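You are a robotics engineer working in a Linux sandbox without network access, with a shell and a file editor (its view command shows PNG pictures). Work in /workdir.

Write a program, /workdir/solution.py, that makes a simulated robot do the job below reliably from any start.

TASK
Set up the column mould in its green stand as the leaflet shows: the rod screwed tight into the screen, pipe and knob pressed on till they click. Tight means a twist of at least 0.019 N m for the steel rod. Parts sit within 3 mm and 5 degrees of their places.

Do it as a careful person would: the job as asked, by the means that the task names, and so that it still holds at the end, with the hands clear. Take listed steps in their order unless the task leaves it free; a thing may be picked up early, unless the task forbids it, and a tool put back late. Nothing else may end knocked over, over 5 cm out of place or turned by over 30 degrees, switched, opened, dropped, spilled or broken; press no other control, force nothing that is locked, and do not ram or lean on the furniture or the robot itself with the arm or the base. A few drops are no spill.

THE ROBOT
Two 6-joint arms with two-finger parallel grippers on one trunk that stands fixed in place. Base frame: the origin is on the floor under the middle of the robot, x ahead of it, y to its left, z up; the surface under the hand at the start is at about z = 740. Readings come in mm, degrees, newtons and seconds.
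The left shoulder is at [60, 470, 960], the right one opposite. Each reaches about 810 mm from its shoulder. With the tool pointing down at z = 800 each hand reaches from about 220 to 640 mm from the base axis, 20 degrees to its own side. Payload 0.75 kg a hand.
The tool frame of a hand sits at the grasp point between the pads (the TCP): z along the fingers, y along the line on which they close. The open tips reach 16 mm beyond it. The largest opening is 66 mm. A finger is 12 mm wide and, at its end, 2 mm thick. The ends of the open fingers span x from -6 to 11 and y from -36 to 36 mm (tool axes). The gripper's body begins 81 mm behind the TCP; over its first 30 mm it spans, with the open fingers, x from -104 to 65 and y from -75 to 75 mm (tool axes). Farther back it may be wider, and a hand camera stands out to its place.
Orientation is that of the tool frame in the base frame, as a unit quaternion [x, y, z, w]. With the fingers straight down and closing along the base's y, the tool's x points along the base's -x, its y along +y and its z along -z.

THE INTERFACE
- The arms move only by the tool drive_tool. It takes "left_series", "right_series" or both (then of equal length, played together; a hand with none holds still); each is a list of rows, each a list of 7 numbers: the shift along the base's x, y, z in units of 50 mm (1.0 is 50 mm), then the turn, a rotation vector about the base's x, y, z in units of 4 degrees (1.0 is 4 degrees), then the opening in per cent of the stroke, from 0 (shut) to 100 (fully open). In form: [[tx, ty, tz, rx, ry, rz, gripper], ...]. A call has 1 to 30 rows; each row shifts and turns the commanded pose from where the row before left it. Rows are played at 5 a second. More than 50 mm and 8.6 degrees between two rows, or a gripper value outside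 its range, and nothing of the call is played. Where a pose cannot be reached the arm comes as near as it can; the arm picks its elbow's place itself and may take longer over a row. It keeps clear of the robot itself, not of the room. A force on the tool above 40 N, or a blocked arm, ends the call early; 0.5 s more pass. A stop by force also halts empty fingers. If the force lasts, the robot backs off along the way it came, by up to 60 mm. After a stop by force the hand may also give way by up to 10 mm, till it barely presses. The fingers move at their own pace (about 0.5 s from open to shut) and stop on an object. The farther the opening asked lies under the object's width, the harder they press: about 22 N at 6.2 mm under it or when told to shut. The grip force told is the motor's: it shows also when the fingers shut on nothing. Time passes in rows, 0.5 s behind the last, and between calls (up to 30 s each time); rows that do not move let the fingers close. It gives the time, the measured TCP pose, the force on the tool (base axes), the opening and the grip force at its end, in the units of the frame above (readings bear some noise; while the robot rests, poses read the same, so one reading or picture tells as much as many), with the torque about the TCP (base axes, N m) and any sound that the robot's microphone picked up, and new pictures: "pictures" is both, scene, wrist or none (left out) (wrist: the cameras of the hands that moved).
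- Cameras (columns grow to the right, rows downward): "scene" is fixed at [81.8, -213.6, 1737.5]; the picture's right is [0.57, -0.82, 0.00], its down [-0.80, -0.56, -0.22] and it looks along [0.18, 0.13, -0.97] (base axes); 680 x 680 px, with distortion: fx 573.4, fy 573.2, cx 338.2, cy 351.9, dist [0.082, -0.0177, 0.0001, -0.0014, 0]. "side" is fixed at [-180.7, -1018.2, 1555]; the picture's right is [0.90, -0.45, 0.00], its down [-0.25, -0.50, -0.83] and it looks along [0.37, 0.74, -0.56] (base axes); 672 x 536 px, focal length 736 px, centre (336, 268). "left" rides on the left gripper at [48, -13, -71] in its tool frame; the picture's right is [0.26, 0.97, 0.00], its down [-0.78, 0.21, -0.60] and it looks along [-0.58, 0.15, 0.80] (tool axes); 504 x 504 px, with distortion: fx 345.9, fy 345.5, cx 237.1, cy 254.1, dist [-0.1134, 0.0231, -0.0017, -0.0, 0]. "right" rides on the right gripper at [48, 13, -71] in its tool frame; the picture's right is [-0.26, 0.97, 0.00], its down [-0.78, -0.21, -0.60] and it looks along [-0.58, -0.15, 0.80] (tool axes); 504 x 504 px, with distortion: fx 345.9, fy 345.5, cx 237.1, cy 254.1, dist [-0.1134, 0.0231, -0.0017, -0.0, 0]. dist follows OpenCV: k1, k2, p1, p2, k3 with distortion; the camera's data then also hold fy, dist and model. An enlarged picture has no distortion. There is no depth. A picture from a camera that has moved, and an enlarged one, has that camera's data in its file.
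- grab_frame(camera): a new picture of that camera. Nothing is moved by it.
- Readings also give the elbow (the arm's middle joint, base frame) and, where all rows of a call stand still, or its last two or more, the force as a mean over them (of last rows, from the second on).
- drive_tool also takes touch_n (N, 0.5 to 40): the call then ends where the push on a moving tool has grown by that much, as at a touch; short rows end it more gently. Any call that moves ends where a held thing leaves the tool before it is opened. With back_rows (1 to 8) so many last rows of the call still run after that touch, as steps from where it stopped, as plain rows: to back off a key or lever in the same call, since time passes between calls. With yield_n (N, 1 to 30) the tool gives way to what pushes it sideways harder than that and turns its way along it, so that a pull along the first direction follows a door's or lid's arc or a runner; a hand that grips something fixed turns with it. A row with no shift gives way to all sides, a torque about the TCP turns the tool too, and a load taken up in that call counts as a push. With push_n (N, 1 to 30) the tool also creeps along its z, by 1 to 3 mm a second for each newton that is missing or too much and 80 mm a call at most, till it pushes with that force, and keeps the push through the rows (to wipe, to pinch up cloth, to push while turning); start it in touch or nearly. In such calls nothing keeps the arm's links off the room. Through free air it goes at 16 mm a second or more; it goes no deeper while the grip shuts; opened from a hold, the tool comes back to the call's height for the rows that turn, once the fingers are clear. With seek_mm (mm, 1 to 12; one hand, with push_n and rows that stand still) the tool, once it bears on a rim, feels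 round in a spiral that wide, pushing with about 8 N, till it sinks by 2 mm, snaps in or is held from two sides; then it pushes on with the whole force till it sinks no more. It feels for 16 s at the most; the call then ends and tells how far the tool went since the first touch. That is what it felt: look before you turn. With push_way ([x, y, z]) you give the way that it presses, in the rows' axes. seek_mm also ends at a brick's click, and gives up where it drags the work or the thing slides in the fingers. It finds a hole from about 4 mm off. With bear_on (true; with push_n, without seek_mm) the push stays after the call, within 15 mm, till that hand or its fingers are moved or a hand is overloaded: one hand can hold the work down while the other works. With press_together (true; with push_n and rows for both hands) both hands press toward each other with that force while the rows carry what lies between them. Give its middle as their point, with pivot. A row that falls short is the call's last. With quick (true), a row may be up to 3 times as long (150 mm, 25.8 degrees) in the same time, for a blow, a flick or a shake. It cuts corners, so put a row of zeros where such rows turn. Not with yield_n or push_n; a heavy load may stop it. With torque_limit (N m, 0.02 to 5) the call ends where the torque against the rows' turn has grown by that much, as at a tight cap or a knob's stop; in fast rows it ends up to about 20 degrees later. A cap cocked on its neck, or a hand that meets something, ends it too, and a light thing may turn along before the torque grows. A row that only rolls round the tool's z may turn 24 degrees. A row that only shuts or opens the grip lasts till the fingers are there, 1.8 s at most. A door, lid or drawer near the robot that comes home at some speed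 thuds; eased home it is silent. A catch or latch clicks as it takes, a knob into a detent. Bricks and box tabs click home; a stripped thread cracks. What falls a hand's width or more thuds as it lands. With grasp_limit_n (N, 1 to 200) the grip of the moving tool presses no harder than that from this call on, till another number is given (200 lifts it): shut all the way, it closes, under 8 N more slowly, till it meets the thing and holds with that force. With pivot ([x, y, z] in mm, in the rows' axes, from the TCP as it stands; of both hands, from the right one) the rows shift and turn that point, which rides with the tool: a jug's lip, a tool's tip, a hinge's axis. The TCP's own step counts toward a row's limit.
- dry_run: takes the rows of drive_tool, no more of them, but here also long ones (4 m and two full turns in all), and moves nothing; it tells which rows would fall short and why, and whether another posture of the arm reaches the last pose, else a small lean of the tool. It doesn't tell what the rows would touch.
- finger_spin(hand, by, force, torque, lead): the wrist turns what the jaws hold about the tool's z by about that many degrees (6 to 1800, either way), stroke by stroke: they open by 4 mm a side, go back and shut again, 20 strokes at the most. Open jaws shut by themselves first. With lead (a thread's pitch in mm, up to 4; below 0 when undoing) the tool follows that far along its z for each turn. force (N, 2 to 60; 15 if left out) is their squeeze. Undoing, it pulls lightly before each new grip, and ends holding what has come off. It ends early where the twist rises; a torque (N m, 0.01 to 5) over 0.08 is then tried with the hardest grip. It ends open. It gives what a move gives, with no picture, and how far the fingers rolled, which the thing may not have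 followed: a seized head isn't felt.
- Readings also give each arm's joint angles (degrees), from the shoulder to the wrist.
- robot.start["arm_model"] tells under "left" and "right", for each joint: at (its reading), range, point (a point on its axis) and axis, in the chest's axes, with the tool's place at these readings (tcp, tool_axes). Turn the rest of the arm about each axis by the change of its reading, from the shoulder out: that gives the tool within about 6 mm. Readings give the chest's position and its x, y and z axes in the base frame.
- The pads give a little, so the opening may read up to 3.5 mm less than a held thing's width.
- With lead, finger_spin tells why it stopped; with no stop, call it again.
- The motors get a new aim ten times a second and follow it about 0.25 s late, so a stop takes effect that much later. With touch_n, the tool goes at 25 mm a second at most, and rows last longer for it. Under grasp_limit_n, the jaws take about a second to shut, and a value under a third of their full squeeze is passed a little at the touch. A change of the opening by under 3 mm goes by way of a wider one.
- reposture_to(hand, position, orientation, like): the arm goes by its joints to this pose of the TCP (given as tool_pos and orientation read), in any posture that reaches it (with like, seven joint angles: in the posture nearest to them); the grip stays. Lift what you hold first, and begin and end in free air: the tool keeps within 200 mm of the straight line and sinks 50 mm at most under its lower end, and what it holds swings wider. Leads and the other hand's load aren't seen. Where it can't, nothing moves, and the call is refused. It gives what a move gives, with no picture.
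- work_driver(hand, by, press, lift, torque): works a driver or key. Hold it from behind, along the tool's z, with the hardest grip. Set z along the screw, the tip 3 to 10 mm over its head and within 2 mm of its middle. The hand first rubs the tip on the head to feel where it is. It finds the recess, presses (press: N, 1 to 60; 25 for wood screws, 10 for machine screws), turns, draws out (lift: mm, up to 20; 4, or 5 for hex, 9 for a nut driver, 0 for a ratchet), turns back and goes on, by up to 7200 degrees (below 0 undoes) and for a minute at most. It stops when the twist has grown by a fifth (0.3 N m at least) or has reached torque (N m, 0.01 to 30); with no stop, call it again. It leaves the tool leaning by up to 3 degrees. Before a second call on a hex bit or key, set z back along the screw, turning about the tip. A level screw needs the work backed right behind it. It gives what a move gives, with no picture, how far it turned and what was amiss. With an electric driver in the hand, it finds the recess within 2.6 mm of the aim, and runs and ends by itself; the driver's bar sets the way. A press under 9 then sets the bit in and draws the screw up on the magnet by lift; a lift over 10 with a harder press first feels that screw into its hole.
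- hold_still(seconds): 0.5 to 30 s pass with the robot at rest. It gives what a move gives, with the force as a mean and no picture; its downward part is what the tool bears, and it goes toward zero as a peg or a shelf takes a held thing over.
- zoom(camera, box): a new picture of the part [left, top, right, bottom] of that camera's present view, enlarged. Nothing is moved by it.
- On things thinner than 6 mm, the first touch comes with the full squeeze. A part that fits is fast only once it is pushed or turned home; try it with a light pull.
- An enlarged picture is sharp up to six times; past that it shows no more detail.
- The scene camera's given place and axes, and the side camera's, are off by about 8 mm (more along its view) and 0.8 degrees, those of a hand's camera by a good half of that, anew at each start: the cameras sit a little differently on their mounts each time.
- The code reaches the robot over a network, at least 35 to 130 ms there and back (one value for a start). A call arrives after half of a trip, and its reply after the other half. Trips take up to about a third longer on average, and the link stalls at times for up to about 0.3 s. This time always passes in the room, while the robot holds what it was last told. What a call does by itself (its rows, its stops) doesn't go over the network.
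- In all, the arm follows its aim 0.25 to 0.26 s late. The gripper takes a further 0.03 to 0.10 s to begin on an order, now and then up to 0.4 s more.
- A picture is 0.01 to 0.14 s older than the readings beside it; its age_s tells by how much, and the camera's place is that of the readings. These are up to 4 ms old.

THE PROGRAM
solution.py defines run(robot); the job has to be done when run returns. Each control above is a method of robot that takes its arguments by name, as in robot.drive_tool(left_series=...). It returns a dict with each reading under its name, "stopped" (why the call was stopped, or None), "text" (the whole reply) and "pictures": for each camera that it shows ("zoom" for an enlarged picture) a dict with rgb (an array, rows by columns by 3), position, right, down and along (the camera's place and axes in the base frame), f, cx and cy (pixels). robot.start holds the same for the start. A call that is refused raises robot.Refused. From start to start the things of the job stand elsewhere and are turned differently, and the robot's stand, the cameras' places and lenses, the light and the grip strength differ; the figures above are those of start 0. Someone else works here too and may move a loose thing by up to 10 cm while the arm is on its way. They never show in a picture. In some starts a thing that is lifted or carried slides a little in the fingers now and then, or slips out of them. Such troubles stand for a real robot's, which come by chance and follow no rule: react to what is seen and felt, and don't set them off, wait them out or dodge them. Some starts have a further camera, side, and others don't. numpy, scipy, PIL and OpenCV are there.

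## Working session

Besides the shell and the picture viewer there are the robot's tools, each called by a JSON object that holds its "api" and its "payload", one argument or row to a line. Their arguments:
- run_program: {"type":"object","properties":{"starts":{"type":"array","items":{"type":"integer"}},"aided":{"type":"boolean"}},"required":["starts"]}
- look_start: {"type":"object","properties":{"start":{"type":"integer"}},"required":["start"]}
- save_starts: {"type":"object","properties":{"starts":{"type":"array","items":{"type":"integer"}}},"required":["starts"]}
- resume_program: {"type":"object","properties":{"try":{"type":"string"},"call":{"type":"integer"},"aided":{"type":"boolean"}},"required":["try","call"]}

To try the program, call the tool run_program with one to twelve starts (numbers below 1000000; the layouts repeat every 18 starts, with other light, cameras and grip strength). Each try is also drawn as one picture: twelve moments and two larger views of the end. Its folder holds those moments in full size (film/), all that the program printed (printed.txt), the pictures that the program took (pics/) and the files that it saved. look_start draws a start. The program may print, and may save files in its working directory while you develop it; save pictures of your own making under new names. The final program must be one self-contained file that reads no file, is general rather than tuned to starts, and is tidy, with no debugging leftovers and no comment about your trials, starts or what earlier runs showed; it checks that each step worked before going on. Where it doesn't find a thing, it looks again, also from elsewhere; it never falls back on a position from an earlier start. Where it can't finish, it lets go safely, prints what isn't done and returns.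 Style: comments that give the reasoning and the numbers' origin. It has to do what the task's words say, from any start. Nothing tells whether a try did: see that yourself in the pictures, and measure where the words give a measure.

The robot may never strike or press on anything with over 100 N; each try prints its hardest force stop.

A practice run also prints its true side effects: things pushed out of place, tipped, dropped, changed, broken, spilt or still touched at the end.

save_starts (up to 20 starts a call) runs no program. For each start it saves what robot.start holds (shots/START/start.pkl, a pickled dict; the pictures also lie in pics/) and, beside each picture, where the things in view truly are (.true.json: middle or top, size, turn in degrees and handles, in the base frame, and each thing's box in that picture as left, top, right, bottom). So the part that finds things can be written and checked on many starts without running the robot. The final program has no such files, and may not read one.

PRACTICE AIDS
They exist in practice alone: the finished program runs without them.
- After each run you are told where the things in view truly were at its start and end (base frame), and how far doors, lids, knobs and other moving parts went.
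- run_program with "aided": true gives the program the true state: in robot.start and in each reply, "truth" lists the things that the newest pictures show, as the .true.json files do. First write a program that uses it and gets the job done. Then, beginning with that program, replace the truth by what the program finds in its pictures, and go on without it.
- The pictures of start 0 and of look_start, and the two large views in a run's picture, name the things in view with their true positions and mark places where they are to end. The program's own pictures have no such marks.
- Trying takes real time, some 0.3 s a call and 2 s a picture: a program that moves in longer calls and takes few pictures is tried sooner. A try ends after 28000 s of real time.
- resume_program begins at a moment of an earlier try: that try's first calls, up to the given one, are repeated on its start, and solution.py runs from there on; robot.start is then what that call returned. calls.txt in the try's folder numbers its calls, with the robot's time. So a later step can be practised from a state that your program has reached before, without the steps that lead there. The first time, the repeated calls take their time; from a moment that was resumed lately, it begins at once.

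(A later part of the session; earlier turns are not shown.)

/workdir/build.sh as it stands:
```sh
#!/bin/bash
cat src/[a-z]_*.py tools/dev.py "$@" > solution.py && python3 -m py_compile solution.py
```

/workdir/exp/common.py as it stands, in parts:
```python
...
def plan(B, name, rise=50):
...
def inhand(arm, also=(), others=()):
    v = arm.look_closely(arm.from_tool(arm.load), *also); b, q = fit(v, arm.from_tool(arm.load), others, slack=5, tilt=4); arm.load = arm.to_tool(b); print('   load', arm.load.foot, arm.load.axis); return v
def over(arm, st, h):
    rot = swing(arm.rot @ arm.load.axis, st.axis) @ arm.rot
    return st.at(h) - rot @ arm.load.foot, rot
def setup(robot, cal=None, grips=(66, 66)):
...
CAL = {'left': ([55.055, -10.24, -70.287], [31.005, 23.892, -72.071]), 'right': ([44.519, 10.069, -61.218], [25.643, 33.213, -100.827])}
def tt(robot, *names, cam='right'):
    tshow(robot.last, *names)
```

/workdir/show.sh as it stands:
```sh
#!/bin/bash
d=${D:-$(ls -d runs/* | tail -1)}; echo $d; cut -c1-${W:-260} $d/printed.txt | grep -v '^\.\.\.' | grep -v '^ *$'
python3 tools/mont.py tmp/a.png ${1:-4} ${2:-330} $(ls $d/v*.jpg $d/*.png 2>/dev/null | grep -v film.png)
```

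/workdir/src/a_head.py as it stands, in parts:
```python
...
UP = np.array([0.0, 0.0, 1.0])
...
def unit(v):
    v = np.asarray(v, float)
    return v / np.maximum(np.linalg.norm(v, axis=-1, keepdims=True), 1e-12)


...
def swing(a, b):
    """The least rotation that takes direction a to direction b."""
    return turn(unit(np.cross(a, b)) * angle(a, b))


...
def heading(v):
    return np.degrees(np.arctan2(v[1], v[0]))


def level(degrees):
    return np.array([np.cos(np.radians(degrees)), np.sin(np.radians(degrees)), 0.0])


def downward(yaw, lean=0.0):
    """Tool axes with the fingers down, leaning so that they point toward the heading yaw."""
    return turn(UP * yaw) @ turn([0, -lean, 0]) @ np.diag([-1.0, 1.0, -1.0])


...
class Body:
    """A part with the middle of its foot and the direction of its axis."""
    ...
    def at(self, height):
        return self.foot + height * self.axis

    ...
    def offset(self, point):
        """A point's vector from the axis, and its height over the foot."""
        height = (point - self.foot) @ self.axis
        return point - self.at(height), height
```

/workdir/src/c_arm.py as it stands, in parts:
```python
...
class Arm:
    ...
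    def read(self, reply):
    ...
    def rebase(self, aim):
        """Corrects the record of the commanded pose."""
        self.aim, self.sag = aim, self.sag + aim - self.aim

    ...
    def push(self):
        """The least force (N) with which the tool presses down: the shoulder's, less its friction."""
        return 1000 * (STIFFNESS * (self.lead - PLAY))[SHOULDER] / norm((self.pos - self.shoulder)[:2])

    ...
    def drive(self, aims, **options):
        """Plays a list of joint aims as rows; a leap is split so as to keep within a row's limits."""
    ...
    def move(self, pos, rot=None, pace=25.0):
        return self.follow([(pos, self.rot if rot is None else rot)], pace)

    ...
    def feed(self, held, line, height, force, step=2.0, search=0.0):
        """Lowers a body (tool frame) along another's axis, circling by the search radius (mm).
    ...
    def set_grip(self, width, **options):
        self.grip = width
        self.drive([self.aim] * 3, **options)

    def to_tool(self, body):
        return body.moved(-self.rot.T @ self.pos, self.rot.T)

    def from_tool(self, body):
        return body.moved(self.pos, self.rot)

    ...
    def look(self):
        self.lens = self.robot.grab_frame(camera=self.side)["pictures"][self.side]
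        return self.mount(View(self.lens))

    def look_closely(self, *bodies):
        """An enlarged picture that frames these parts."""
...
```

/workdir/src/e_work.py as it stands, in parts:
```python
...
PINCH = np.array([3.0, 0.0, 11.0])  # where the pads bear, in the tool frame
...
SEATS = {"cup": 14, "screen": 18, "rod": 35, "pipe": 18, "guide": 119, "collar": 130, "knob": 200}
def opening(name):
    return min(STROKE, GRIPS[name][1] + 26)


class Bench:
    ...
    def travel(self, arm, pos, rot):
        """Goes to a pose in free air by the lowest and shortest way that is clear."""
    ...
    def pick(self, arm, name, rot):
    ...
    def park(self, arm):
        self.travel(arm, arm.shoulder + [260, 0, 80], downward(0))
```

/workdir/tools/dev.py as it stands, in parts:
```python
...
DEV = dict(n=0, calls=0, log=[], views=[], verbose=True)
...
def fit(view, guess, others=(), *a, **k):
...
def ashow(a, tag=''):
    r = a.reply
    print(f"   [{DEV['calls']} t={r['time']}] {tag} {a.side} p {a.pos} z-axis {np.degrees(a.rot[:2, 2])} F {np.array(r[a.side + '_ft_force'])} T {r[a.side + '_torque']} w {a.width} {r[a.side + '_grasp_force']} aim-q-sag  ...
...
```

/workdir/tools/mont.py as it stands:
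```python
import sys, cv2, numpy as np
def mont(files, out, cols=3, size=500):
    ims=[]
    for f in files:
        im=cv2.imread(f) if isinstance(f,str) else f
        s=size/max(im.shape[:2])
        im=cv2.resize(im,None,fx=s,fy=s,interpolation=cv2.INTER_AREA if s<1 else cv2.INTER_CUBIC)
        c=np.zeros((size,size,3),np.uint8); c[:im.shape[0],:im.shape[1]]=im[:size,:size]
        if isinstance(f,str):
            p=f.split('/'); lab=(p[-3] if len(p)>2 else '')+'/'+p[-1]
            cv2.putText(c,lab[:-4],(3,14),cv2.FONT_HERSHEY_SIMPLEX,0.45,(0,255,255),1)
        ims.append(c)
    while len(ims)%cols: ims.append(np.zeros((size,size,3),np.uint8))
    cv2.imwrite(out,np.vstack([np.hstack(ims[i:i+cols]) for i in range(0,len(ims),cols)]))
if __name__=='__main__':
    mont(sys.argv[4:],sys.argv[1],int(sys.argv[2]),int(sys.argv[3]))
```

{"api": "resume_program", "payload": {
  "try": "024_start15",
  "call": 312,
  "aided": true
}}

```text
start 15: the program ran to its end; ended at 506 s after 43 calls; force stops 0; side effects: col pipe is still touched; picture: runs/026_start15/film.png
truly, at the start (base frame, mm): iron stand middle [364.0, -25.0, 752.0], turned -90.0 degrees; end cup middle [326.0, 93.0, 753.0], turned 173.0 degrees; flower screen middle [326.0, -186.0, 751.0], turned 174.0 degrees; rod guide middle [331.0, -308.0, 750.0], turned 101.0 degrees; pouring collar middle [440.0, 206.0, 760.0], turned 81.0 degrees; steel rod middle [418.0, -165.0, 843.0], turned -90.0 degrees; mould pipe middle [273.0, 345.0, 795.0], turned -169.0 degrees; pull knob middle [509.0, -87.0, 751.0], turned -145.0 degrees; rod holder middle [418.0, -165.0, 764.0], turned -90.0 degrees; column mould leaflet middle [691.0, 96.0, 873.0], turned -81.0 degrees
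truly, at the end (base frame, mm): iron stand middle [364.0, -25.0, 752.0], turned -90.0 degrees; end cup middle [363.0, -26.0, 767.0], turned -177.0 degrees; flower screen middle [361.0, -25.0, 769.0], turned 85.0 degrees; rod guide middle [331.0, -308.0, 750.0], turned 101.0 degrees; pouring collar middle [440.0, 206.0, 760.0], turned 81.0 degrees; steel rod middle [357.0, -25.0, 863.0], turned 133.0 degrees; mould pipe middle [363.0, -27.0, 816.0], turned -152.0 degrees; pull knob middle [509.0, -87.0, 751.0], turned -145.0 degrees; rod holder middle [418.0, -166.0, 764.0], turned -90.0 degrees; column mould leaflet middle [691.0, 96.0, 873.0], turned -81.0 degrees
..........................................................................................................................................................................................................................................................................................................................................................................................................................................................................................................................................................................................................................................................................................................................................................................................................................................................................................................................................................................................................................................................................................................................................................................................................................................................................................................................................................................................................................................................................................................................................................................................................................................................................................................................................................................................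.........................................................................................................................................................................................................................................................................................................................................................................................................................................................................................................................................................................................................................................................................................................................................................................................................
```

```bash
cd /workdir; W=260 ./show.sh 3 400 2>/dev/null
```

```text
runs/026_start15
['stand', 'cup', 'screen', 'rod', 'pipe', 'guide', 'collar', 'knob', 'holder']
['stopped', 'text', 'time', 'left_tool_pos', 'left_orientation', 'left_ft_force', 'left_mean force', 'left_torque', 'left_width', 'left_grasp_force', 'left_joint angles', 'left_elbow', 'right_tool_pos', 'right_orientation', 'right_ft_force', 'right_mean force'
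PLAN pipe left 30 1.9956229248541635
   [13 t=473.4] at grasp left p [274.  346.4 854.1] z-axis [  7.5  -27.92] F [1.5 0.2 6.8] T [-0.13, 0.3, -0.22] w 66.0 0.1 aim-q-sag [ 0.02  0.52  0.16  0.06 -0.14  0.05]
   [14 t=474.8] gripped left p [273.5 346.1 853.1] z-axis [  7.57 -27.85] F [0.2 1.3 7.5] T [-0.22, 0.07, -0.05] w 51.1 33.1 aim-q-sag [ 0.06  0.62  0.14 -0.08 -0.07 -0.03]
   v0016 fit pipe [275.63 344.78 779.25] tilt [-1.05 -0.12] q 1.00 moved [-0.82 -0.25 -1.04]
   load [53.53  0.28 98.73] [-0.5  -0.   -0.87]
   TRUE pipe [272.0, 346.0, 832.0] z[777.0, 888.0] tilt 0 yaw -169.0
   [17 t=483.2]  left p [ 365.2  -34.7 1080.5] z-axis [ 14.26 -23.99] F [-8.2 14.5 -7.3] T [0.08, 0.15, -0.04] w 51.1 32.7 aim-q-sag [ 0.06  0.57 -0.11 -0.08 -0.05 -0.01]
   v0018 fit pipe [365.4  -35.92 968.16] tilt [ 0.59 -0.53] q 1.00 moved [-0.09  0.17 -0.04]
   load [53.72  0.29 98.67] [-0.5  -0.   -0.87]
   v0018 fit rod [362. -25. 775.] tilt [0. 0.] q 0.00 moved [0. 0. 0.]
   v0018 fit stand [362. -25. 740.] tilt [0. 0.] q 0.00 moved [0. 0. 0.]
   TRUE pipe [367.0, -35.0, 1021.0] z[966.0, 1077.0] tilt 1 yaw -151.0; rod [362.0, -25.0, 863.0] z[775.0, 950.0] tilt 0 yaw 133.0
   [20 t=489.1]  left p [358.4 -22.2 919.7] z-axis [ 14.47 -24.26] F [ 0.5 -3.1  4.8] T [0.33, 0.24, 0.05] w 51.1 32.7 aim-q-sag [-0.14  0.83  0.16 -0.04 -0.15 -0.1 ]
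   TRUE pipe [360.0, -21.0, 861.0] z[805.0, 916.0] tilt 1 yaw -152.0; rod [362.0, -25.0, 863.0] z[775.0, 950.0] tilt 0 yaw 133.0
   v0021 fit pipe [359.13 -23.96 807.34] tilt [ 0.33 -0.25] q 0.96 moved [-0.03  0.02 -0.03]
   load [53.76  0.27 98.68] [-0.5  -0.   -0.87]
   v0021 fit stand [363.29 -29.85 741.3 ] tilt [-0.56 -0.11] q 1.00 moved [ 1.29 -4.85  1.3 ]
   v0022 fit cup [363.16 -29.87 755.3 ] tilt [-0.56 -0.11] q 0.00 moved [0. 0. 0.]
   v0022 fit pipe [359.18 -24.03 807.43] tilt [ 0.32 -0.25] q 1.00 moved [ 0.05 -0.07  0.09]
   TRUE pipe [360.0, -21.0, 860.0] z[805.0, 916.0] tilt 1 yaw -152.0; rod [362.0, -25.0, 863.0] z[775.0, 950.0] tilt 0 yaw 133.0; cup [363.0, -25.0, 767.0] z[754.0, 780.0] tilt 0 yaw -178.0; screen [362.0, -25.0, 769.0] z[758.0, 780.0] tilt 0 yaw 84.0
load Body(name='pipe', foot=array([53.76,  0.27, 98.68]), axis=array([-0.5 , -0.  , -0.87])) st Body(name='stand', foot=array([363.29, -29.85, 741.3 ]), axis=array([-0.01, -0.  ,  1.  ])) cup Body(name='cup', foot=array([363.16, -29.87, 755.3 ]), axis=array([-
   [24] feed miss [ 0.86 -0.01] h 34.0 push -1.0 lean [ 15.28 -24.48] F [ 1.9 -2.7  4.4] Tz -0.03
   [25] feed miss [-0.65  0.08] h 30.8 push -0.5 lean [ 15.25 -24.35] F [ 1.4 -0.3  4.4] Tz 0.01
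   [26] feed miss [-0.66  0.18] h 29.8 push -0.1 lean [ 15.25 -24.35] F [ 1.2 -0.5  4.9] Tz 0.02
   [27] feed miss [-0.4  -0.62] h 27.6 push -0.2 lean [ 15.28 -24.48] F [ 1.4 -1.8  5. ] Tz 0.02
   [28] feed miss [-0.63 -0.62] h 25.2 push 0.7 lean [ 15.28 -24.48] F [ 2.7 -3.1  6.5] Tz 0.04
   [29] feed miss [-0.34 -0.73] h 24.8 push 0.5 lean [ 15.37 -24.53] F [ 2.9 -3.9  6.5] Tz 0.04
   [30] feed miss [-0.71  0.61] h 20.7 push -1.9 lean [ 15.19 -24.22] F [-2.5  3.6  1.6] Tz -0.01
   [31] feed miss [-0.95  1.73] h 18.0 push -1.0 lean [ 15.13 -23.93] F [-3.3  3.6  2.6] Tz 0.03
   [32] feed miss [-0.64  0.42] h 17.2 push -0.5 lean [ 15.04 -24.27] F [ 1.4 -2.3  4.7] Tz -0.01
   [33] feed miss [-0.71  0.74] h 13.3 push -0.5 lean [ 15.01 -24.11] F [-0.7  0.7  4. ] Tz -0.03
   [34] feed miss [-0.47  0.22] h 12.8 push 0.6 lean [ 14.95 -24.22] F [ 0.9 -2.6  6. ] Tz -0.02
   [35] feed miss [-0.54  0.74] h 9.7 push -0.3 lean [ 14.92 -24.06] F [-0.6  0.5  4.3] Tz 0.0
   [36] feed miss [0.07 0.3 ] h 8.4 push -0.2 lean [ 15.04 -24.27] F [ 1.2 -2.6  5.1] Tz 0.02
   [37] feed miss [0.27 0.1 ] h 8.2 push 2.1 lean [ 15.04 -24.27] F [-2.4  3.4  6.5] Tz -0.04
   [38] feed miss [ 1.03 -1.87] h 7.9 push 1.9 lean [ 15.25 -24.73] F [ 2.2 -3.   7.7] Tz 0.01
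   [39] feed miss [ 1.75 -3.32] h 7.3 push 2.3 lean [ 15.43 -25.04] F [ 4.7 -8.1  9.3] Tz 0.0
   [40] feed miss [ 1.47 -3.04] h 7.2 push 2.4 lean [ 15.46 -24.93] F [0.  0.9 7.6] Tz 0.02
   [41] feed miss [ 1.93 -3.1 ] h 6.9 push 2.6 lean [ 15.67 -25.01] F [  6.8 -10.2  10.1] Tz -0.01
   [42] feed miss [ 1.81 -2.5 ] h 6.7 push 5.2 lean [ 15.76 -25.05] F [  8.4 -15.1  14.2] Tz 0.05
   v0043 fit pipe [362.57 -29.3  762.26] tilt [ 0.11 -0.4 ] q 0.83 moved [-2.34  3.08  0.22]
   load [56.95 -0.08 96.5 ] [-0.52  0.   -0.85]
   TRUE pipe [363.0, -27.0, 816.0] z[760.0, 872.0] tilt 2 yaw -152.0; rod [357.0, -25.0, 863.0] z[775.0, 950.0] tilt 3 yaw 133.0; cup [363.0, -26.0, 767.0] z[754.0, 780.0] tilt 0 yaw -177.0; screen [361.0, -25.0, 769.0] z[757.0, 781.0] tilt 3 yaw 85.0
```

View /workdir/tmp/a.png

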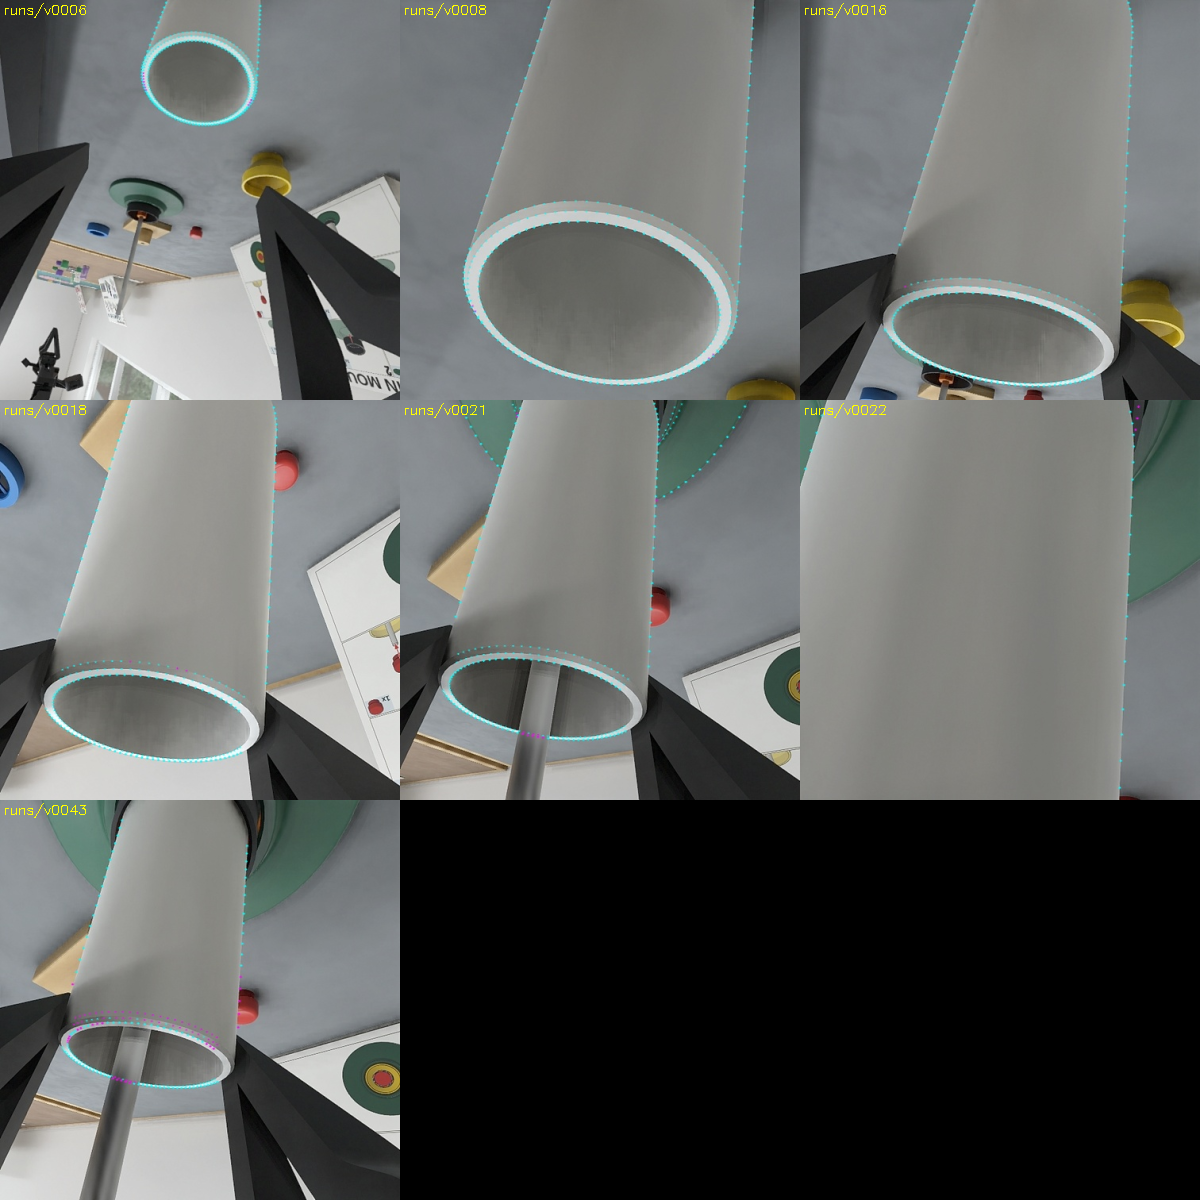

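```bash
cd /workdir; cat > exp/t7.py <<'EOF'
def run(robot):
    robot, B, L, R = setup(robot, CAL, (0, 24)); arm = L
    arm.load = Body('pipe', np.array([56.95, -0.08, 96.5]), unit([-0.52, 0, -0.85]))
    for f in (3, 6, 9, 12, 15, 18, 22, 26):
        r = robot.drive_tool(left_series=[[0, 0, 0, 0, 0, 0, 0]] * 12, push_n=f, push_way=[0, 0, -1], pictures='wrist'); arm.read(r)
        ashow(arm, f'push {f} {arm.push():.1f}'); tt(robot, 'pipe', 'rod', 'screen', 'cup')
        if r['stopped']: break
    inhand(arm)
    print('.' * 3000)
EOF
./build.sh exp/common.py exp/t7.py; tail -1 runs/026_start15/calls.txt
```

```text
355 505.9 s zoom
```

{"api": "resume_program", "payload": {
  "try": "026_start15",
  "call": 355,
  "aided": true
}}

```text
start 15: the program ran to its end; ended at 530 s after 12 calls; force stops 0; side effects: col pipe is still touched; picture: runs/027_start15/film.png
truly, at the start (base frame, mm): iron stand middle [364.0, -25.0, 752.0], turned -90.0 degrees; end cup middle [326.0, 93.0, 753.0], turned 173.0 degrees; flower screen middle [326.0, -186.0, 751.0], turned 174.0 degrees; rod guide middle [331.0, -308.0, 750.0], turned 101.0 degrees; pouring collar middle [440.0, 206.0, 760.0], turned 81.0 degrees; steel rod middle [418.0, -165.0, 843.0], turned -90.0 degrees; mould pipe middle [273.0, 345.0, 795.0], turned -169.0 degrees; pull knob middle [509.0, -87.0, 751.0], turned -145.0 degrees; rod holder middle [418.0, -165.0, 764.0], turned -90.0 degrees; column mould leaflet middle [691.0, 96.0, 873.0], turned -81.0 degrees
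truly, at the end (base frame, mm): iron stand middle [364.0, -25.0, 752.0], turned -90.0 degrees; end cup middle [364.0, -25.0, 768.0], turned -177.0 degrees; flower screen middle [363.0, -23.0, 770.0], turned 84.0 degrees; rod guide middle [331.0, -308.0, 750.0], turned 101.0 degrees; pouring collar middle [440.0, 206.0, 760.0], turned 81.0 degrees; steel rod middle [365.0, -26.0, 863.0], turned 132.0 degrees; mould pipe middle [367.0, -31.0, 816.0], turned -155.0 degrees; pull knob middle [509.0, -87.0, 751.0], turned -145.0 degrees; rod holder middle [418.0, -166.0, 764.0], turned -90.0 degrees; column mould leaflet middle [691.0, 96.0, 873.0], turned -81.0 degrees
..........................................................................................................................................................................................................................................................................................................................................................................................................................................................................................................................................................................................................................................................................................................................................................................................................................................................................................................................................................................................................................................................................................................................................................................................................................................................................................................................................................................................................................................................................................................................................................................................................................................................................................................................................................................................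.........................................................................................................................................................................................................................................................................................................................................................................................................................................................................................................................................................................................................................................................................................................................................................................................................
```

```bash
cd /workdir; W=300 ./show.sh 3 400 2>/dev/null
```

```text
runs/027_start15
['stand', 'cup', 'screen', 'rod', 'pipe', 'guide', 'collar', 'knob', 'holder']
   [4 t=509.1] push 3 1.1 left p [360.7 -26.5 874.5] z-axis [ 15.6 -24.5] F [ 4.1 -6.1  7.5] T [-0.57, -0.08, 0.08] w 50.8 33.1 aim-q-sag [ 0.05  1.29  0.3  -0.2   0.19 -0.32]
   TRUE pipe [363.0, -25.0, 816.0] z[761.0, 871.0] tilt 1 yaw -152.0; rod [358.0, -24.0, 862.0] z[775.0, 950.0] tilt 2 yaw 133.0; screen [361.0, -24.0, 769.0] z[757.0, 781.0] tilt 2 yaw 85.0; cup [363.0, -25.0, 767.0] z[754.0, 780.0] tilt 0 yaw -177.0
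   [5 t=512.0] push 6 2.9 left p [360.6 -26.3 874.5] z-axis [ 15.57 -24.5 ] F [ 5.8 -8.5 10.2] T [-0.1, 0.2, 0.02] w 50.8 33.0 aim-q-sag [ 0.07  1.74  0.41 -0.17 -0.01 -0.22]
   TRUE pipe [363.0, -25.0, 816.0] z[761.0, 871.0] tilt 1 yaw -152.0; rod [358.0, -24.0, 862.0] z[775.0, 950.0] tilt 2 yaw 133.0; screen [361.0, -24.0, 769.0] z[757.0, 781.0] tilt 2 yaw 85.0; cup [363.0, -25.0, 767.0] z[754.0, 780.0] tilt 0 yaw -176.0
   [6 t=515.0] push 9 5.4 left p [360.7 -26.4 874.4] z-axis [ 15.61 -24.66] F [ 5.5 -7.1 13. ] T [0.21, 0.41, 0.03] w 50.8 33.4 aim-q-sag [ 0.13  2.37  0.47 -0.19 -0.14 -0.24]
   TRUE pipe [363.0, -25.0, 816.0] z[761.0, 871.0] tilt 1 yaw -152.0; rod [358.0, -24.0, 862.0] z[775.0, 950.0] tilt 2 yaw 133.0; screen [361.0, -24.0, 769.0] z[757.0, 780.0] tilt 2 yaw 85.0; cup [363.0, -25.0, 767.0] z[754.0, 780.0] tilt 0 yaw -176.0
   [7 t=518.0] push 12 8.5 left p [360.8 -26.8 874.3] z-axis [ 15.61 -24.66] F [-1.1  1.8 14.7] T [0.35, 0.34, -0.02] w 50.8 32.7 aim-q-sag [-0.    3.14  0.37 -0.08 -0.17 -0.06]
   TRUE pipe [363.0, -25.0, 816.0] z[760.0, 871.0] tilt 1 yaw -152.0; rod [358.0, -24.0, 862.0] z[775.0, 950.0] tilt 2 yaw 133.0; screen [361.0, -24.0, 769.0] z[757.0, 781.0] tilt 2 yaw 85.0; cup [363.0, -25.0, 767.0] z[754.0, 780.0] tilt 0 yaw -176.0
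   [8 t=520.9] push 15 9.9 left p [362.5 -29.2 873.5] z-axis [ 16.06 -25.5 ] F [ 4.1 -6.1 18.2] T [0.27, 0.4, -0.02] w 50.8 32.9 aim-q-sag [ 0.04  3.52  0.59 -0.14 -0.16 -0.14]
   TRUE pipe [364.0, -27.0, 815.0] z[759.0, 872.0] tilt 3 yaw -152.0; rod [355.0, -25.0, 863.0] z[775.0, 950.0] tilt 3 yaw 133.0; screen [360.0, -24.0, 769.0] z[757.0, 782.0] tilt 3 yaw 85.0; cup [363.0, -25.0, 767.0] z[754.0, 780.0] tilt 1 yaw -176.0
   [9 t=523.9] push 18 12.1 left p [364.  -31.7 872.5] z-axis [ 16.38 -26.16] F [ 2.4 -3.7 20.4] T [0.17, 0.3, 0.01] w 50.8 32.9 aim-q-sag [ 0.02  4.09  0.6  -0.13 -0.11 -0.16]
   TRUE pipe [364.0, -28.0, 815.0] z[758.0, 872.0] tilt 5 yaw -152.0; rod [355.0, -26.0, 863.0] z[775.0, 950.0] tilt 4 yaw 132.0; screen [360.0, -24.0, 769.0] z[757.0, 782.0] tilt 4 yaw 84.0; cup [363.0, -25.0, 767.0] z[754.0, 780.0] tilt 1 yaw -176.0
   [10 t=526.9] push 22 18.6 left p [365.7 -33.6 868.5] z-axis [ 16.87 -26.84] F [ 0.4  0.7 27.7] T [0.34, 0.16, 0.12] w 50.7 32.8 aim-q-sag [ 0.08  5.78  0.72 -0.02 -0.13 -0.12]
   TRUE pipe [366.0, -29.0, 815.0] z[757.0, 873.0] tilt 6 yaw -154.0; rod [362.0, -24.0, 863.0] z[775.0, 950.0] tilt 0 yaw 133.0; screen [362.0, -23.0, 769.0] z[758.0, 780.0] tilt 0 yaw 85.0; cup [363.0, -25.0, 767.0] z[754.0, 780.0] tilt 0 yaw -177.0
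   [11 t=530.0] push 26 23.9 left p [367.5 -36.3 868. ] z-axis [ 17.36 -27.59] F [-3.1  7.2 33.2] T [0.41, 0.28, 0.06] w 50.6 31.7 aim-q-sag [ 0.13  7.16  0.76 -0.04 -0.18 -0.1 ]
   TRUE pipe [367.0, -31.0, 816.0] z[757.0, 874.0] tilt 8 yaw -155.0; rod [365.0, -26.0, 863.0] z[776.0, 951.0] tilt 2 yaw 132.0; screen [363.0, -23.0, 770.0] z[758.0, 782.0] tilt 2 yaw 84.0; cup [364.0, -25.0, 768.0] z[753.0, 783.0] tilt 2 yaw -177.0
   v0012 fit pipe [369.26 -43.09 757.29] tilt [-0.28  3.  ] q 0.35 moved [-3.23 -0.39  1.05]
   load [57.45 -3.03 94.85] [-0.53  0.03 -0.85]
```

```bash
cd /workdir; cat > exp/t8.py <<'EOF'
def run(robot):
    robot, B, L, R = setup(robot, CAL, (0, 24)); arm = L
    L.drive([L.aim - L.lead * [0, 1, 0, 0, 0, 0] + [0, 0.5, 0, 0, 0, 0]]); L.set_grip(66); tt(robot, 'pipe', 'rod', 'screen', 'cup')
    L.move(L.pos - 60 * L.rot[:, 2], pace=10); B.park(L)
    rod = B.things['rod']; rot = downward(heading(rod.foot - R.shoulder)); R.grip = 40
    B.travel(R, rod.at(200) - rot @ PINCH, rot)
    R.look(); v = R.look_closely(rod, B.things['pipe'])
    pipe, q = fit(v, B.things['pipe'], [rod, B.things['cup']], slack=15)
    rod, q = fit(v, Body('rod', pipe.at(15), pipe.axis), [pipe], slack=8)
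    jaws = Body('rod', PINCH, -UP)
    DEV['verbose'] = False
    R.move(rod.at(183) - rot @ PINCH, rot, 6)
    R.feed(jaws, rod, 155, 3, step=4); print('rod in tool', R.to_tool(rod).at(155))
    R.set_grip(0); R.look(); print(DEV['calls'], R.width); tt(robot, 'pipe', 'rod', 'screen', 'cup')
    p0 = R.pos.copy()
    R.move(p0 + UP * 6, pace=2); ashow(R); tt(robot, 'pipe', 'rod', 'screen', 'cup')
    for i in range(16):
        R.move(p0 + UP * 6 + level(60 * i) * min(1 + 0.3 * i, 4), rot, pace=2); print(DEV['calls'], R.pos - p0); tt(robot, 'pipe', 'screen')
    print('.' * 3000)
EOF
./build.sh exp/common.py exp/t8.py
```

```text
(no output)
```

{"api": "resume_program", "payload": {
  "try": "026_start15",
  "call": 355,
  "aided": true
}}

```text
start 15: the program ran to its end; ended at 554 s after 36 calls; force stops 0; side effects: col rod is still touched; picture: runs/028_start15/film.png
truly, at the start (base frame, mm): iron stand middle [364.0, -25.0, 752.0], turned -90.0 degrees; end cup middle [326.0, 93.0, 753.0], turned 173.0 degrees; flower screen middle [326.0, -186.0, 751.0], turned 174.0 degrees; rod guide middle [331.0, -308.0, 750.0], turned 101.0 degrees; pouring collar middle [440.0, 206.0, 760.0], turned 81.0 degrees; steel rod middle [418.0, -165.0, 843.0], turned -90.0 degrees; mould pipe middle [273.0, 345.0, 795.0], turned -169.0 degrees; pull knob middle [509.0, -87.0, 751.0], turned -145.0 degrees; rod holder middle [418.0, -165.0, 764.0], turned -90.0 degrees; column mould leaflet middle [691.0, 96.0, 873.0], turned -81.0 degrees
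truly, at the end (base frame, mm): iron stand middle [364.0, -25.0, 752.0], turned -90.0 degrees; end cup middle [364.0, -26.0, 767.0], turned -176.0 degrees; flower screen middle [363.0, -27.0, 769.0], turned 84.0 degrees; rod guide middle [331.0, -308.0, 750.0], turned 101.0 degrees; pouring collar middle [440.0, 206.0, 760.0], turned 81.0 degrees; steel rod middle [363.0, -28.0, 863.0], turned 133.0 degrees; mould pipe middle [364.0, -26.0, 814.0], turned -149.0 degrees; pull knob middle [509.0, -87.0, 751.0], turned -145.0 degrees; rod holder middle [418.0, -166.0, 764.0], turned -90.0 degrees; column mould leaflet middle [691.0, 96.0, 873.0], turned -81.0 degrees
..........................................................................................................................................................................................................................................................................................................................................................................................................................................................................................................................................................................................................................................................................................................................................................................................................................................................................................................................................................................................................................................................................................................................................................................................................................................................................................................................................................................................................................................................................................................................................................................................................................................................................................................................................................................................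.........................................................................................................................................................................................................................................................................................................................................................................................................................................................................................................................................................................................................................................................................................................................................................................................................
```

```bash
cd /workdir; W=280 ./show.sh 3 400 2>/dev/null
```

```text
runs/028_start15
['stand', 'cup', 'rod', 'pipe', 'guide', 'collar', 'knob', 'holder']
   TRUE pipe [366.0, -26.0, 815.0] z[758.0, 873.0] tilt 4 yaw -152.0; rod [361.0, -25.0, 863.0] z[775.0, 950.0] tilt 0 yaw 133.0; cup [363.0, -25.0, 767.0] z[754.0, 780.0] tilt 0 yaw -177.0
   v0010 fit pipe [365.56 -33.65 757.45] tilt [3.16 0.06] q 0.64 moved [ 2.56 -6.65 -2.55]
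   v0010 fit rod [362.67 -28.88 773.82] tilt [3.18 0.57] q 0.41 moved [-3.71  4.76  1.39]
rod in tool [ 2.22  0.13 10.04]
19 6.8
   TRUE pipe [367.0, -27.0, 816.0] z[758.0, 874.0] tilt 5 yaw -152.0; rod [364.0, -27.0, 863.0] z[776.0, 951.0] tilt 2 yaw 133.0; screen [362.0, -25.0, 770.0] z[758.0, 782.0] tilt 2 yaw 85.0; cup [363.0, -25.0, 767.0] z[754.0, 780.0] tilt 0 yaw -177.0
   [20 t=530.4]  right p [373.4 -26.  941.8] z-axis [-3.11 -0.76] F [-16.5 -23.   -7. ] T [0.32, -0.23, -0.01] w 6.8 33.1 aim-q-sag [ 0.02  0.55 -0.19 -0.    0.14  0.01]
   TRUE pipe [371.0, -27.0, 817.0] z[757.0, 877.0] tilt 9 yaw -152.0; rod [365.0, -28.0, 867.0] z[779.0, 954.0] tilt 2 yaw 133.0; screen [362.0, -26.0, 773.0] z[761.0, 785.0] tilt 2 yaw 85.0; cup [364.0, -26.0, 769.0] z[753.0, 784.0] tilt 4 yaw -176.0
21 [1.1 1.  0. ]
   TRUE pipe [365.0, -26.0, 814.0] z[759.0, 869.0] tilt 0 yaw -152.0; screen [366.0, -26.0, 769.0] z[758.0, 781.0] tilt 1 yaw 84.0
22 [-0.4  0.8 -0.3]
   TRUE pipe [365.0, -26.0, 814.0] z[759.0, 869.0] tilt 0 yaw -153.0; screen [366.0, -26.0, 769.0] z[758.0, 780.0] tilt 1 yaw 84.0
23 [-1.   0.4  0.6]
   TRUE pipe [364.0, -26.0, 814.0] z[759.0, 869.0] tilt 0 yaw -154.0; screen [365.0, -27.0, 770.0] z[759.0, 781.0] tilt 1 yaw 84.0
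24 [-2.   0.1 -0.4]
   TRUE pipe [364.0, -26.0, 814.0] z[759.0, 869.0] tilt 0 yaw -154.0; screen [364.0, -27.0, 769.0] z[758.0, 780.0] tilt 0 yaw 84.0
25 [-2.1 -1.5  0.7]
   TRUE pipe [364.0, -26.0, 814.0] z[759.0, 869.0] tilt 0 yaw -153.0; screen [365.0, -27.0, 770.0] z[759.0, 782.0] tilt 1 yaw 85.0
26 [-1.4 -2.1  1.5]
   TRUE pipe [364.0, -26.0, 814.0] z[759.0, 869.0] tilt 0 yaw -153.0; screen [365.0, -27.0, 771.0] z[760.0, 783.0] tilt 1 yaw 85.0
27 [ 1.5 -0.5  1.2]
   TRUE pipe [365.0, -26.0, 814.0] z[759.0, 869.0] tilt 0 yaw -152.0; screen [366.0, -26.0, 771.0] z[759.0, 782.0] tilt 1 yaw 85.0
28 [2.8 2.2 3.2]
   TRUE pipe [365.0, -26.0, 814.0] z[759.0, 869.0] tilt 0 yaw -151.0; screen [366.0, -26.0, 773.0] z[761.0, 784.0] tilt 1 yaw 84.0
29 [0.  3.1 0. ]
   TRUE pipe [365.0, -26.0, 814.0] z[759.0, 869.0] tilt 0 yaw -151.0; screen [365.0, -26.0, 769.0] z[758.0, 781.0] tilt 1 yaw 84.0
30 [-4.1 -0.3 -0.2]
   TRUE pipe [364.0, -26.0, 814.0] z[759.0, 869.0] tilt 0 yaw -152.0; screen [364.0, -27.0, 769.0] z[758.0, 780.0] tilt 1 yaw 84.0
31 [-3.1 -2.6  0. ]
   TRUE pipe [364.0, -26.0, 814.0] z[759.0, 869.0] tilt 0 yaw -152.0; screen [364.0, -27.0, 770.0] z[758.0, 781.0] tilt 1 yaw 85.0
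32 [-0.5 -4.   7.8]
   TRUE pipe [365.0, -26.0, 814.0] z[759.0, 869.0] tilt 0 yaw -150.0; screen [365.0, -27.0, 777.0] z[765.0, 789.0] tilt 2 yaw 85.0
33 [ 3.2 -0.7  2.6]
   TRUE pipe [365.0, -26.0, 814.0] z[759.0, 869.0] tilt 0 yaw -150.0; screen [366.0, -26.0, 772.0] z[760.0, 784.0] tilt 2 yaw 83.0
34 [2.8 3.1 2.3]
   TRUE pipe [365.0, -26.0, 814.0] z[759.0, 869.0] tilt 0 yaw -150.0; screen [366.0, -25.0, 772.0] z[760.0, 783.0] tilt 1 yaw 83.0
35 [-0.8  4.1  0.4]
   TRUE pipe [364.0, -26.0, 814.0] z[759.0, 869.0] tilt 0 yaw -150.0; screen [364.0, -26.0, 770.0] z[758.0, 781.0] tilt 1 yaw 84.0
36 [-4.4 -0.3  0. ]
   TRUE pipe [364.0, -26.0, 814.0] z[759.0, 869.0] tilt 0 yaw -149.0; screen [363.0, -27.0, 769.0] z[758.0, 781.0] tilt 1 yaw 84.0
```

```bash
cd /workdir; cat > exp/t9.py <<'EOF'
def run(robot):
    robot, B, L, R = setup(robot, CAL, (66, 0)); arm = R
    R.set_grip(66); tt(robot, 'pipe', 'rod', 'screen', 'cup')
    rod = B.things['rod']; rot = downward(heading(rod.foot - R.shoulder))
    R.look(); v = R.look_closely(B.things['pipe'])
    pipe, q = fit(v, B.things['pipe'], [rod, B.things['cup']], slack=15)
    rot = swing(UP, pipe.axis) @ rot
    jaws = Body('rod', PINCH, -UP)
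    DEV['verbose'] = False
    R.move(pipe.at(125) - rot @ PINCH, rot, 6)
    v = R.look_closely(pipe); pipe, q = fit(v, pipe, [rod, B.things['cup']], slack=5)
    DEV['verbose'] = True
    R.feed(jaws, pipe, 106, 3, step=3); print('pipe in tool', R.to_tool(pipe).at(106))
    R.set_grip(0); R.load = R.to_tool(pipe); inhand(R, [], [rod]); print(DEV['calls'], R.width); tt(robot, 'pipe', 'rod', 'screen', 'cup')
    for f in (3, 6, 9, 12, 15, 18, 22, 26, 30):
        r = robot.drive_tool(right_series=[[0, 0, 0, 0, 0, 0, 0]] * 12, push_n=f, pictures='wrist'); arm.read(r)
        ashow(arm, f'push {f} {arm.push():.1f}'); tt(robot, 'pipe', 'rod')
        if r['stopped'] or 'click' in r['text']: print(r['text'], [k for k in r]); break
    arm.read(robot.hold_still(seconds=1)); ashow(arm)
    inhand(arm, [], [rod])
    print('.' * 3000)
EOF
./build.sh exp/common.py exp/t9.py; sed -n '376,380p' runs/028_start15/calls.txt
```

```text
376 531.5 s drive_tool
377 533.1 s drive_tool
378 534.6 s drive_tool
379 536.0 s drive_tool
380 537.6 s drive_tool
```

{"api": "resume_program", "payload": {
  "try": "028_start15",
  "call": 379,
  "aided": true
}}

```text
start 15: the program ran to its end; ended at 581 s after 32 calls; force stops 0; side effects: col pipe is still touched; col rod is still touched; picture: runs/029_start15/film.png
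truly, at the start (base frame, mm): iron stand middle [364.0, -25.0, 752.0], turned -90.0 degrees; end cup middle [326.0, 93.0, 753.0], turned 173.0 degrees; flower screen middle [326.0, -186.0, 751.0], turned 174.0 degrees; rod guide middle [331.0, -308.0, 750.0], turned 101.0 degrees; pouring collar middle [440.0, 206.0, 760.0], turned 81.0 degrees; steel rod middle [418.0, -165.0, 843.0], turned -90.0 degrees; mould pipe middle [273.0, 345.0, 795.0], turned -169.0 degrees; pull knob middle [509.0, -87.0, 751.0], turned -145.0 degrees; rod holder middle [418.0, -165.0, 764.0], turned -90.0 degrees; column mould leaflet middle [691.0, 96.0, 873.0], turned -81.0 degrees
truly, at the end (base frame, mm): iron stand middle [364.0, -25.0, 752.0], turned -90.0 degrees; end cup middle [364.0, -24.0, 768.0], turned -178.0 degrees; rod guide middle [331.0, -308.0, 750.0], turned 101.0 degrees; pouring collar middle [440.0, 206.0, 760.0], turned 81.0 degrees; steel rod middle [365.0, -23.0, 863.0], turned 130.0 degrees; mould pipe middle [365.0, -22.0, 814.0], turned -157.0 degrees; pull knob middle [509.0, -87.0, 751.0], turned -145.0 degrees; rod holder middle [418.0, -166.0, 764.0], turned -90.0 degrees; column mould leaflet middle [691.0, 96.0, 873.0], turned -81.0 degrees
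................................................................................................................................................................................................................................................................................................................................................................................................................................................................................................................................................................................................................................................................................................................................................................................................................................................................................................................................................................................................................................................................................................................................................................................................................................................................................................................................................................................................................................................................................................................................................................................................................................................................................................................................................................................................................................................................................................................................................................................................................................................................................................................................................................................................................................................................................................................................................................................................................................................................................................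...................................................................................................
```

```bash
cd /workdir; W=230 ./show.sh 4 330 2>/dev/null
```

```text
runs/029_start15
['stand', 'cup', 'screen', 'rod', 'pipe', 'guide', 'collar', 'knob', 'holder']
   TRUE pipe [364.0, -26.0, 814.0] z[759.0, 869.0] tilt 0 yaw -154.0; rod [364.0, -26.0, 863.0] z[775.0, 950.0] tilt 0 yaw 133.0; screen [364.0, -26.0, 769.0] z[758.0, 780.0] tilt 0 yaw 84.0; cup [364.0, -26.0, 767.0] z[754.0, 780
   v0006 fit pipe [363.74 -33.9  758.37] tilt [0.87 1.32] q 0.90 moved [-0.26 -7.9  -0.63]
   [9] feed miss [-1.49 -3.84] h 127.4 push -3.7 lean [-0.34 -1.08] F [ -8.8 -14.6  -3.7] Tz 0.0
   [10] feed miss [-0.89 -2.31] h 129.0 push -0.9 lean [-0.24 -0.77] F [-12.4 -18.9  -2.4] Tz 0.0
   [11] feed miss [-0.52 -1.14] h 126.7 push -1.4 lean [-0.54 -1.19] F [-12.9 -20.4  -3.2] Tz 0.06
   [12] feed miss [-0.32 -0.99] h 124.7 push -0.1 lean [-0.7  -1.14] F [ -6.7 -10.7   1. ] Tz 0.03
   [13] feed miss [-0.08  0.07] h 121.7 push -0.7 lean [-0.7  -1.14] F [ -9.8 -15.   -0.8] Tz 0.02
   [14] feed miss [-0.17 -0.01] h 118.7 push -0.7 lean [-0.85 -1.35] F [ 0.9 -0.1  3.6] Tz 0.02
   [15] feed miss [0.37 0.73] h 118.2 push -0.4 lean [-0.65 -1.24] F [1.4 0.9 4.2] Tz 0.02
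   [16] feed miss [-0.18  0.13] h 113.9 push 0.1 lean [-0.7  -1.14] F [2.8 5.5 5.7] Tz 0.04
   [17] feed miss [0.14 0.47] h 112.1 push -0.0 lean [-0.7  -1.14] F [3.1 4.9 5.5] Tz 0.05
   [18] feed miss [-0.3  -0.37] h 108.2 push -0.7 lean [-0.65 -1.24] F [2.7 5.6 4.9] Tz 0.02
   [19] feed miss [-1.01 -0.53] h 104.9 push -0.3 lean [-0.95 -1.4 ] F [-2.9 -4.8  2.8] Tz 0.01
pipe in tool [ 1.99 -0.52  9.89]
   v0021 fit pipe [364.46 -32.92 758.14] tilt [0.37 1.59] q 0.82 moved [ 0.04  0.04 -0.16]
   load [  0.87  -1.19 115.54] [ 0.    0.01 -1.  ]
21 50.7
   TRUE pipe [364.0, -26.0, 814.0] z[759.0, 869.0] tilt 1 yaw -154.0; rod [364.0, -26.0, 863.0] z[775.0, 950.0] tilt 0 yaw 133.0; screen [364.0, -26.0, 769.0] z[758.0, 780.0] tilt 0 yaw 84.0; cup [364.0, -26.0, 767.0] z[754.0, 780
   [22 drive_tool t=555.2] stopped=None ['heard: snap']
   [22 t=555.2] push 3 5.6 right p [367.  -27.2 872.9] z-axis [-0.7  -1.14] F [-0.7 -2.4  9.3] T [0.03, 0.18, 0.0] w 50.7 33.3 aim-q-sag [ 0.11  2.31  0.26 -0.13 -0.03  0.01]
   TRUE pipe [364.0, -25.0, 813.0] z[758.0, 869.0] tilt 1 yaw -154.0; rod [364.0, -25.0, 863.0] z[775.0, 950.0] tilt 1 yaw 133.0
   [23 t=558.1] push 6 7.7 right p [367.  -27.2 872.9] z-axis [-0.7  -1.14] F [ 1.4  1.4 12.3] T [-0.26, 0.4, 0.01] w 50.7 32.8 aim-q-sag [ 0.05  2.81  0.37 -0.15 -0.16  0.02]
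   TRUE pipe [364.0, -25.0, 813.0] z[758.0, 869.0] tilt 1 yaw -154.0; rod [364.0, -25.0, 863.0] z[775.0, 950.0] tilt 1 yaw 133.0
   [24 t=561.1] push 9 9.0 right p [367.1 -27.1 872.9] z-axis [-0.6  -1.09] F [ 1.5  1.3 13.6] T [-0.27, 0.39, 0.04] w 50.7 33.0 aim-q-sag [ 0.07  3.12  0.41 -0.13 -0.16  0.07]
   TRUE pipe [364.0, -25.0, 813.0] z[758.0, 869.0] tilt 1 yaw -154.0; rod [364.0, -25.0, 863.0] z[775.0, 950.0] tilt 1 yaw 133.0
   [25 t=564.1] push 12 9.6 right p [367.9 -26.1 872.7] z-axis [-0.19 -0.87] F [ 5.4  8.4 15.9] T [-0.2, 0.24, 0.05] w 50.7 33.2 aim-q-sag [-0.04  3.27  0.53 -0.06 -0.11  0.09]
   TRUE pipe [365.0, -24.0, 813.0] z[758.0, 869.0] tilt 1 yaw -154.0; rod [365.0, -24.0, 863.0] z[775.0, 950.0] tilt 1 yaw 132.0
   [26 t=567.0] push 15 14.4 right p [368.7 -25.2 872.7] z-axis [-0.04 -0.41] F [ 1.5  3.1 19.3] T [-0.39, 0.25, 0.02] w 50.6 32.5 aim-q-sag [-0.07  4.39  0.59  0.02 -0.17  0.04]
   TRUE pipe [365.0, -24.0, 814.0] z[758.0, 870.0] tilt 2 yaw -155.0; rod [365.0, -23.0, 863.0] z[776.0, 951.0] tilt 2 yaw 132.0
   [27 t=570.0] push 18 15.5 right p [368.6 -24.3 870.8] z-axis [ 0.05 -0.1 ] F [ 7.4  8.1 22. ] T [-0.37, 0.24, 0.05] w 50.5 32.9 aim-q-sag [ 0.2   4.66  0.72  0.02 -0.16  0.08]
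   TRUE pipe [364.0, -23.0, 814.0] z[758.0, 870.0] tilt 2 yaw -156.0; rod [365.0, -23.0, 863.0] z[776.0, 951.0] tilt 2 yaw 131.0
   [28 t=573.0] push 22 22.1 right p [368.9 -24.  870.8] z-axis [0.3  0.16] F [ 3.9  6.  27.9] T [-0.61, 0.41, 0.02] w 50.5 31.9 aim-q-sag [-0.03  6.22  0.86  0.01 -0.26  0.04]
   TRUE pipe [365.0, -23.0, 814.0] z[758.0, 870.0] tilt 2 yaw -156.0; rod [365.0, -23.0, 863.0] z[776.0, 951.0] tilt 2 yaw 130.0
   [29 t=575.9] push 26 24.4 right p [369.1 -23.8 870.7] z-axis [0.45 0.37] F [ 4.8  6.4 30.4] T [-0.7, 0.4, -0.01] w 50.5 31.9 aim-q-sag [ 0.04  6.76  0.94  0.05 -0.29 -0.01]
   TRUE pipe [365.0, -23.0, 814.0] z[758.0, 870.0] tilt 2 yaw -156.0; rod [365.0, -23.0, 863.0] z[776.0, 951.0] tilt 1 yaw 130.0
   [30 t=578.9] push 30 28.9 right p [369.2 -23.6 870.8] z-axis [0.55 0.68] F [ 1.1  1.9 33.8] T [-0.86, 0.49, 0.04] w 50.5 31.3 aim-q-sag [-0.02  7.83  1.    0.08 -0.35  0.07]
   TRUE pipe [365.0, -22.0, 814.0] z[758.0, 870.0] tilt 2 yaw -157.0; rod [365.0, -23.0, 863.0] z[776.0, 951.0] tilt 1 yaw 130.0
   [31 t=580.5]  right p [369.2 -23.6 870.8] z-axis [0.55 0.68] F [ 0.2  0.7 34.8] T [-0.79, 0.44, 0.01] w 50.5 32.9 aim-q-sag [-0.03  8.14  1.02  0.07 -0.32  0.02]
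   v0032 fit pipe [369.29 -27.12 755.82] tilt [-0.22  1.61] q 0.30 moved [-1.51 -3.5   0.56]
   load [  4.6   -1.93 114.92] [-0.04  0.02 -1.  ]
```

```bash
cd /workdir; cat > exp/t10.py <<'EOF'
def run(robot):
    robot, B, L, R = setup(robot, CAL, (66, 0)); B.built = ['cup', 'screen', 'rod', 'pipe']
    R.rebase(R.q + R.lead); R.move(R.pos); R.set_grip(66); R.move(R.pos + UP * 110, pace=12); B.park(R)
    for name, rise, lo in (('guide', 110, 105), ('collar', 100, 110), ('knob', 40, 180)):
        arm, r1, r2 = plan(B, name, rise)
        DEV['verbose'] = False
        b = B.pick(arm, name, r1)
        DEV['verbose'] = True
        arm.move(arm.pos + UP * 40, pace=8); inhand(arm)
        st = B.things['stand']
        stack = lambda st: [st] + [Body(n, st.at(SEATS[n]), st.axis) for n in B.built]
        B.travel(arm, st.at(235) - r2 @ arm.load.foot - 25 * r2[:, 0] * [1, 1, 0], r2)
        v = inhand(arm, [B.things['rod']]); held = arm.from_tool(arm.load)
        rod, q = fit(v, B.things['rod'], [held] + [s for s in stack(st) if s.name != 'rod'], slack=15, height=8)
        p, rot = over(arm, rod, 187); arm.move(p, rot, 5)
        DEV['verbose'] = name == 'knob'
        ok = arm.feed(arm.load, rod, lo - 35, 4 if name != 'knob' else 10, step=3 if name != 'knob' else 1.5)
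        DEV['verbose'] = True
        print(ok, 'height over stand foot', rod.offset(arm.from_tool(arm.load).foot)[1] + 35)
        inhand(arm); tt(robot, name, 'rod', 'pipe')
        arm.move(arm.pos); arm.set_grip(opening(name)); B.things[name] = arm.from_tool(arm.load); arm.load = None; B.built.append(name)
        arm.move(arm.pos + UP * (1000 - arm.pos[2]), pace=12); fit(arm.look_closely(B.things[name]), B.things[name], [rod]); tt(robot, name, 'rod', 'pipe')
        B.park(arm)
    print('.' * 3000)
EOF
./build.sh exp/common.py exp/t10.py
```

```text
(no output)
```

{"api": "resume_program", "payload": {
  "try": "029_start15",
  "call": 401,
  "aided": true
}}

```text
start 15: the program ran to its end; ended at 735 s after 164 calls; force stops 0; side effects: none; picture: runs/030_start15/film.png
truly, at the start (base frame, mm): iron stand middle [364.0, -25.0, 752.0], turned -90.0 degrees; end cup middle [326.0, 93.0, 753.0], turned 173.0 degrees; flower screen middle [326.0, -186.0, 751.0], turned 174.0 degrees; rod guide middle [331.0, -308.0, 750.0], turned 101.0 degrees; pouring collar middle [440.0, 206.0, 760.0], turned 81.0 degrees; steel rod middle [418.0, -165.0, 843.0], turned -90.0 degrees; mould pipe middle [273.0, 345.0, 795.0], turned -169.0 degrees; pull knob middle [509.0, -87.0, 751.0], turned -145.0 degrees; rod holder middle [418.0, -165.0, 764.0], turned -90.0 degrees; column mould leaflet middle [691.0, 96.0, 873.0], turned -81.0 degrees
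truly, at the end (base frame, mm): iron stand middle [364.0, -25.0, 752.0], turned -90.0 degrees; end cup middle [364.0, -25.0, 767.0], turned -176.0 degrees; rod guide middle [555.0, -65.0, 750.0], turned -109.0 degrees; pouring collar middle [365.0, -26.0, 872.0], turned 108.0 degrees; steel rod middle [364.0, -25.0, 863.0], turned 133.0 degrees; mould pipe middle [364.0, -25.0, 813.0], turned -154.0 degrees; pull knob middle [195.0, 263.0, 751.0], turned 66.0 degrees; rod holder middle [418.0, -166.0, 764.0], turned -90.0 degrees
....................................................................................................................................................................................................................................................................................................................................................................................................................................................................................................................................................................................................................................................................................................................................................................................................................................................................................................................................................................................................................................................................................................................................................................................................................................................................................................................................................................................................................................................................................................................................................................................................................................................................................................................................................................................................................................................................................................................................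...............................................................................................................................................................................................................................................................................................................................................................................................................................................................................................................................................................................................................................................................
```

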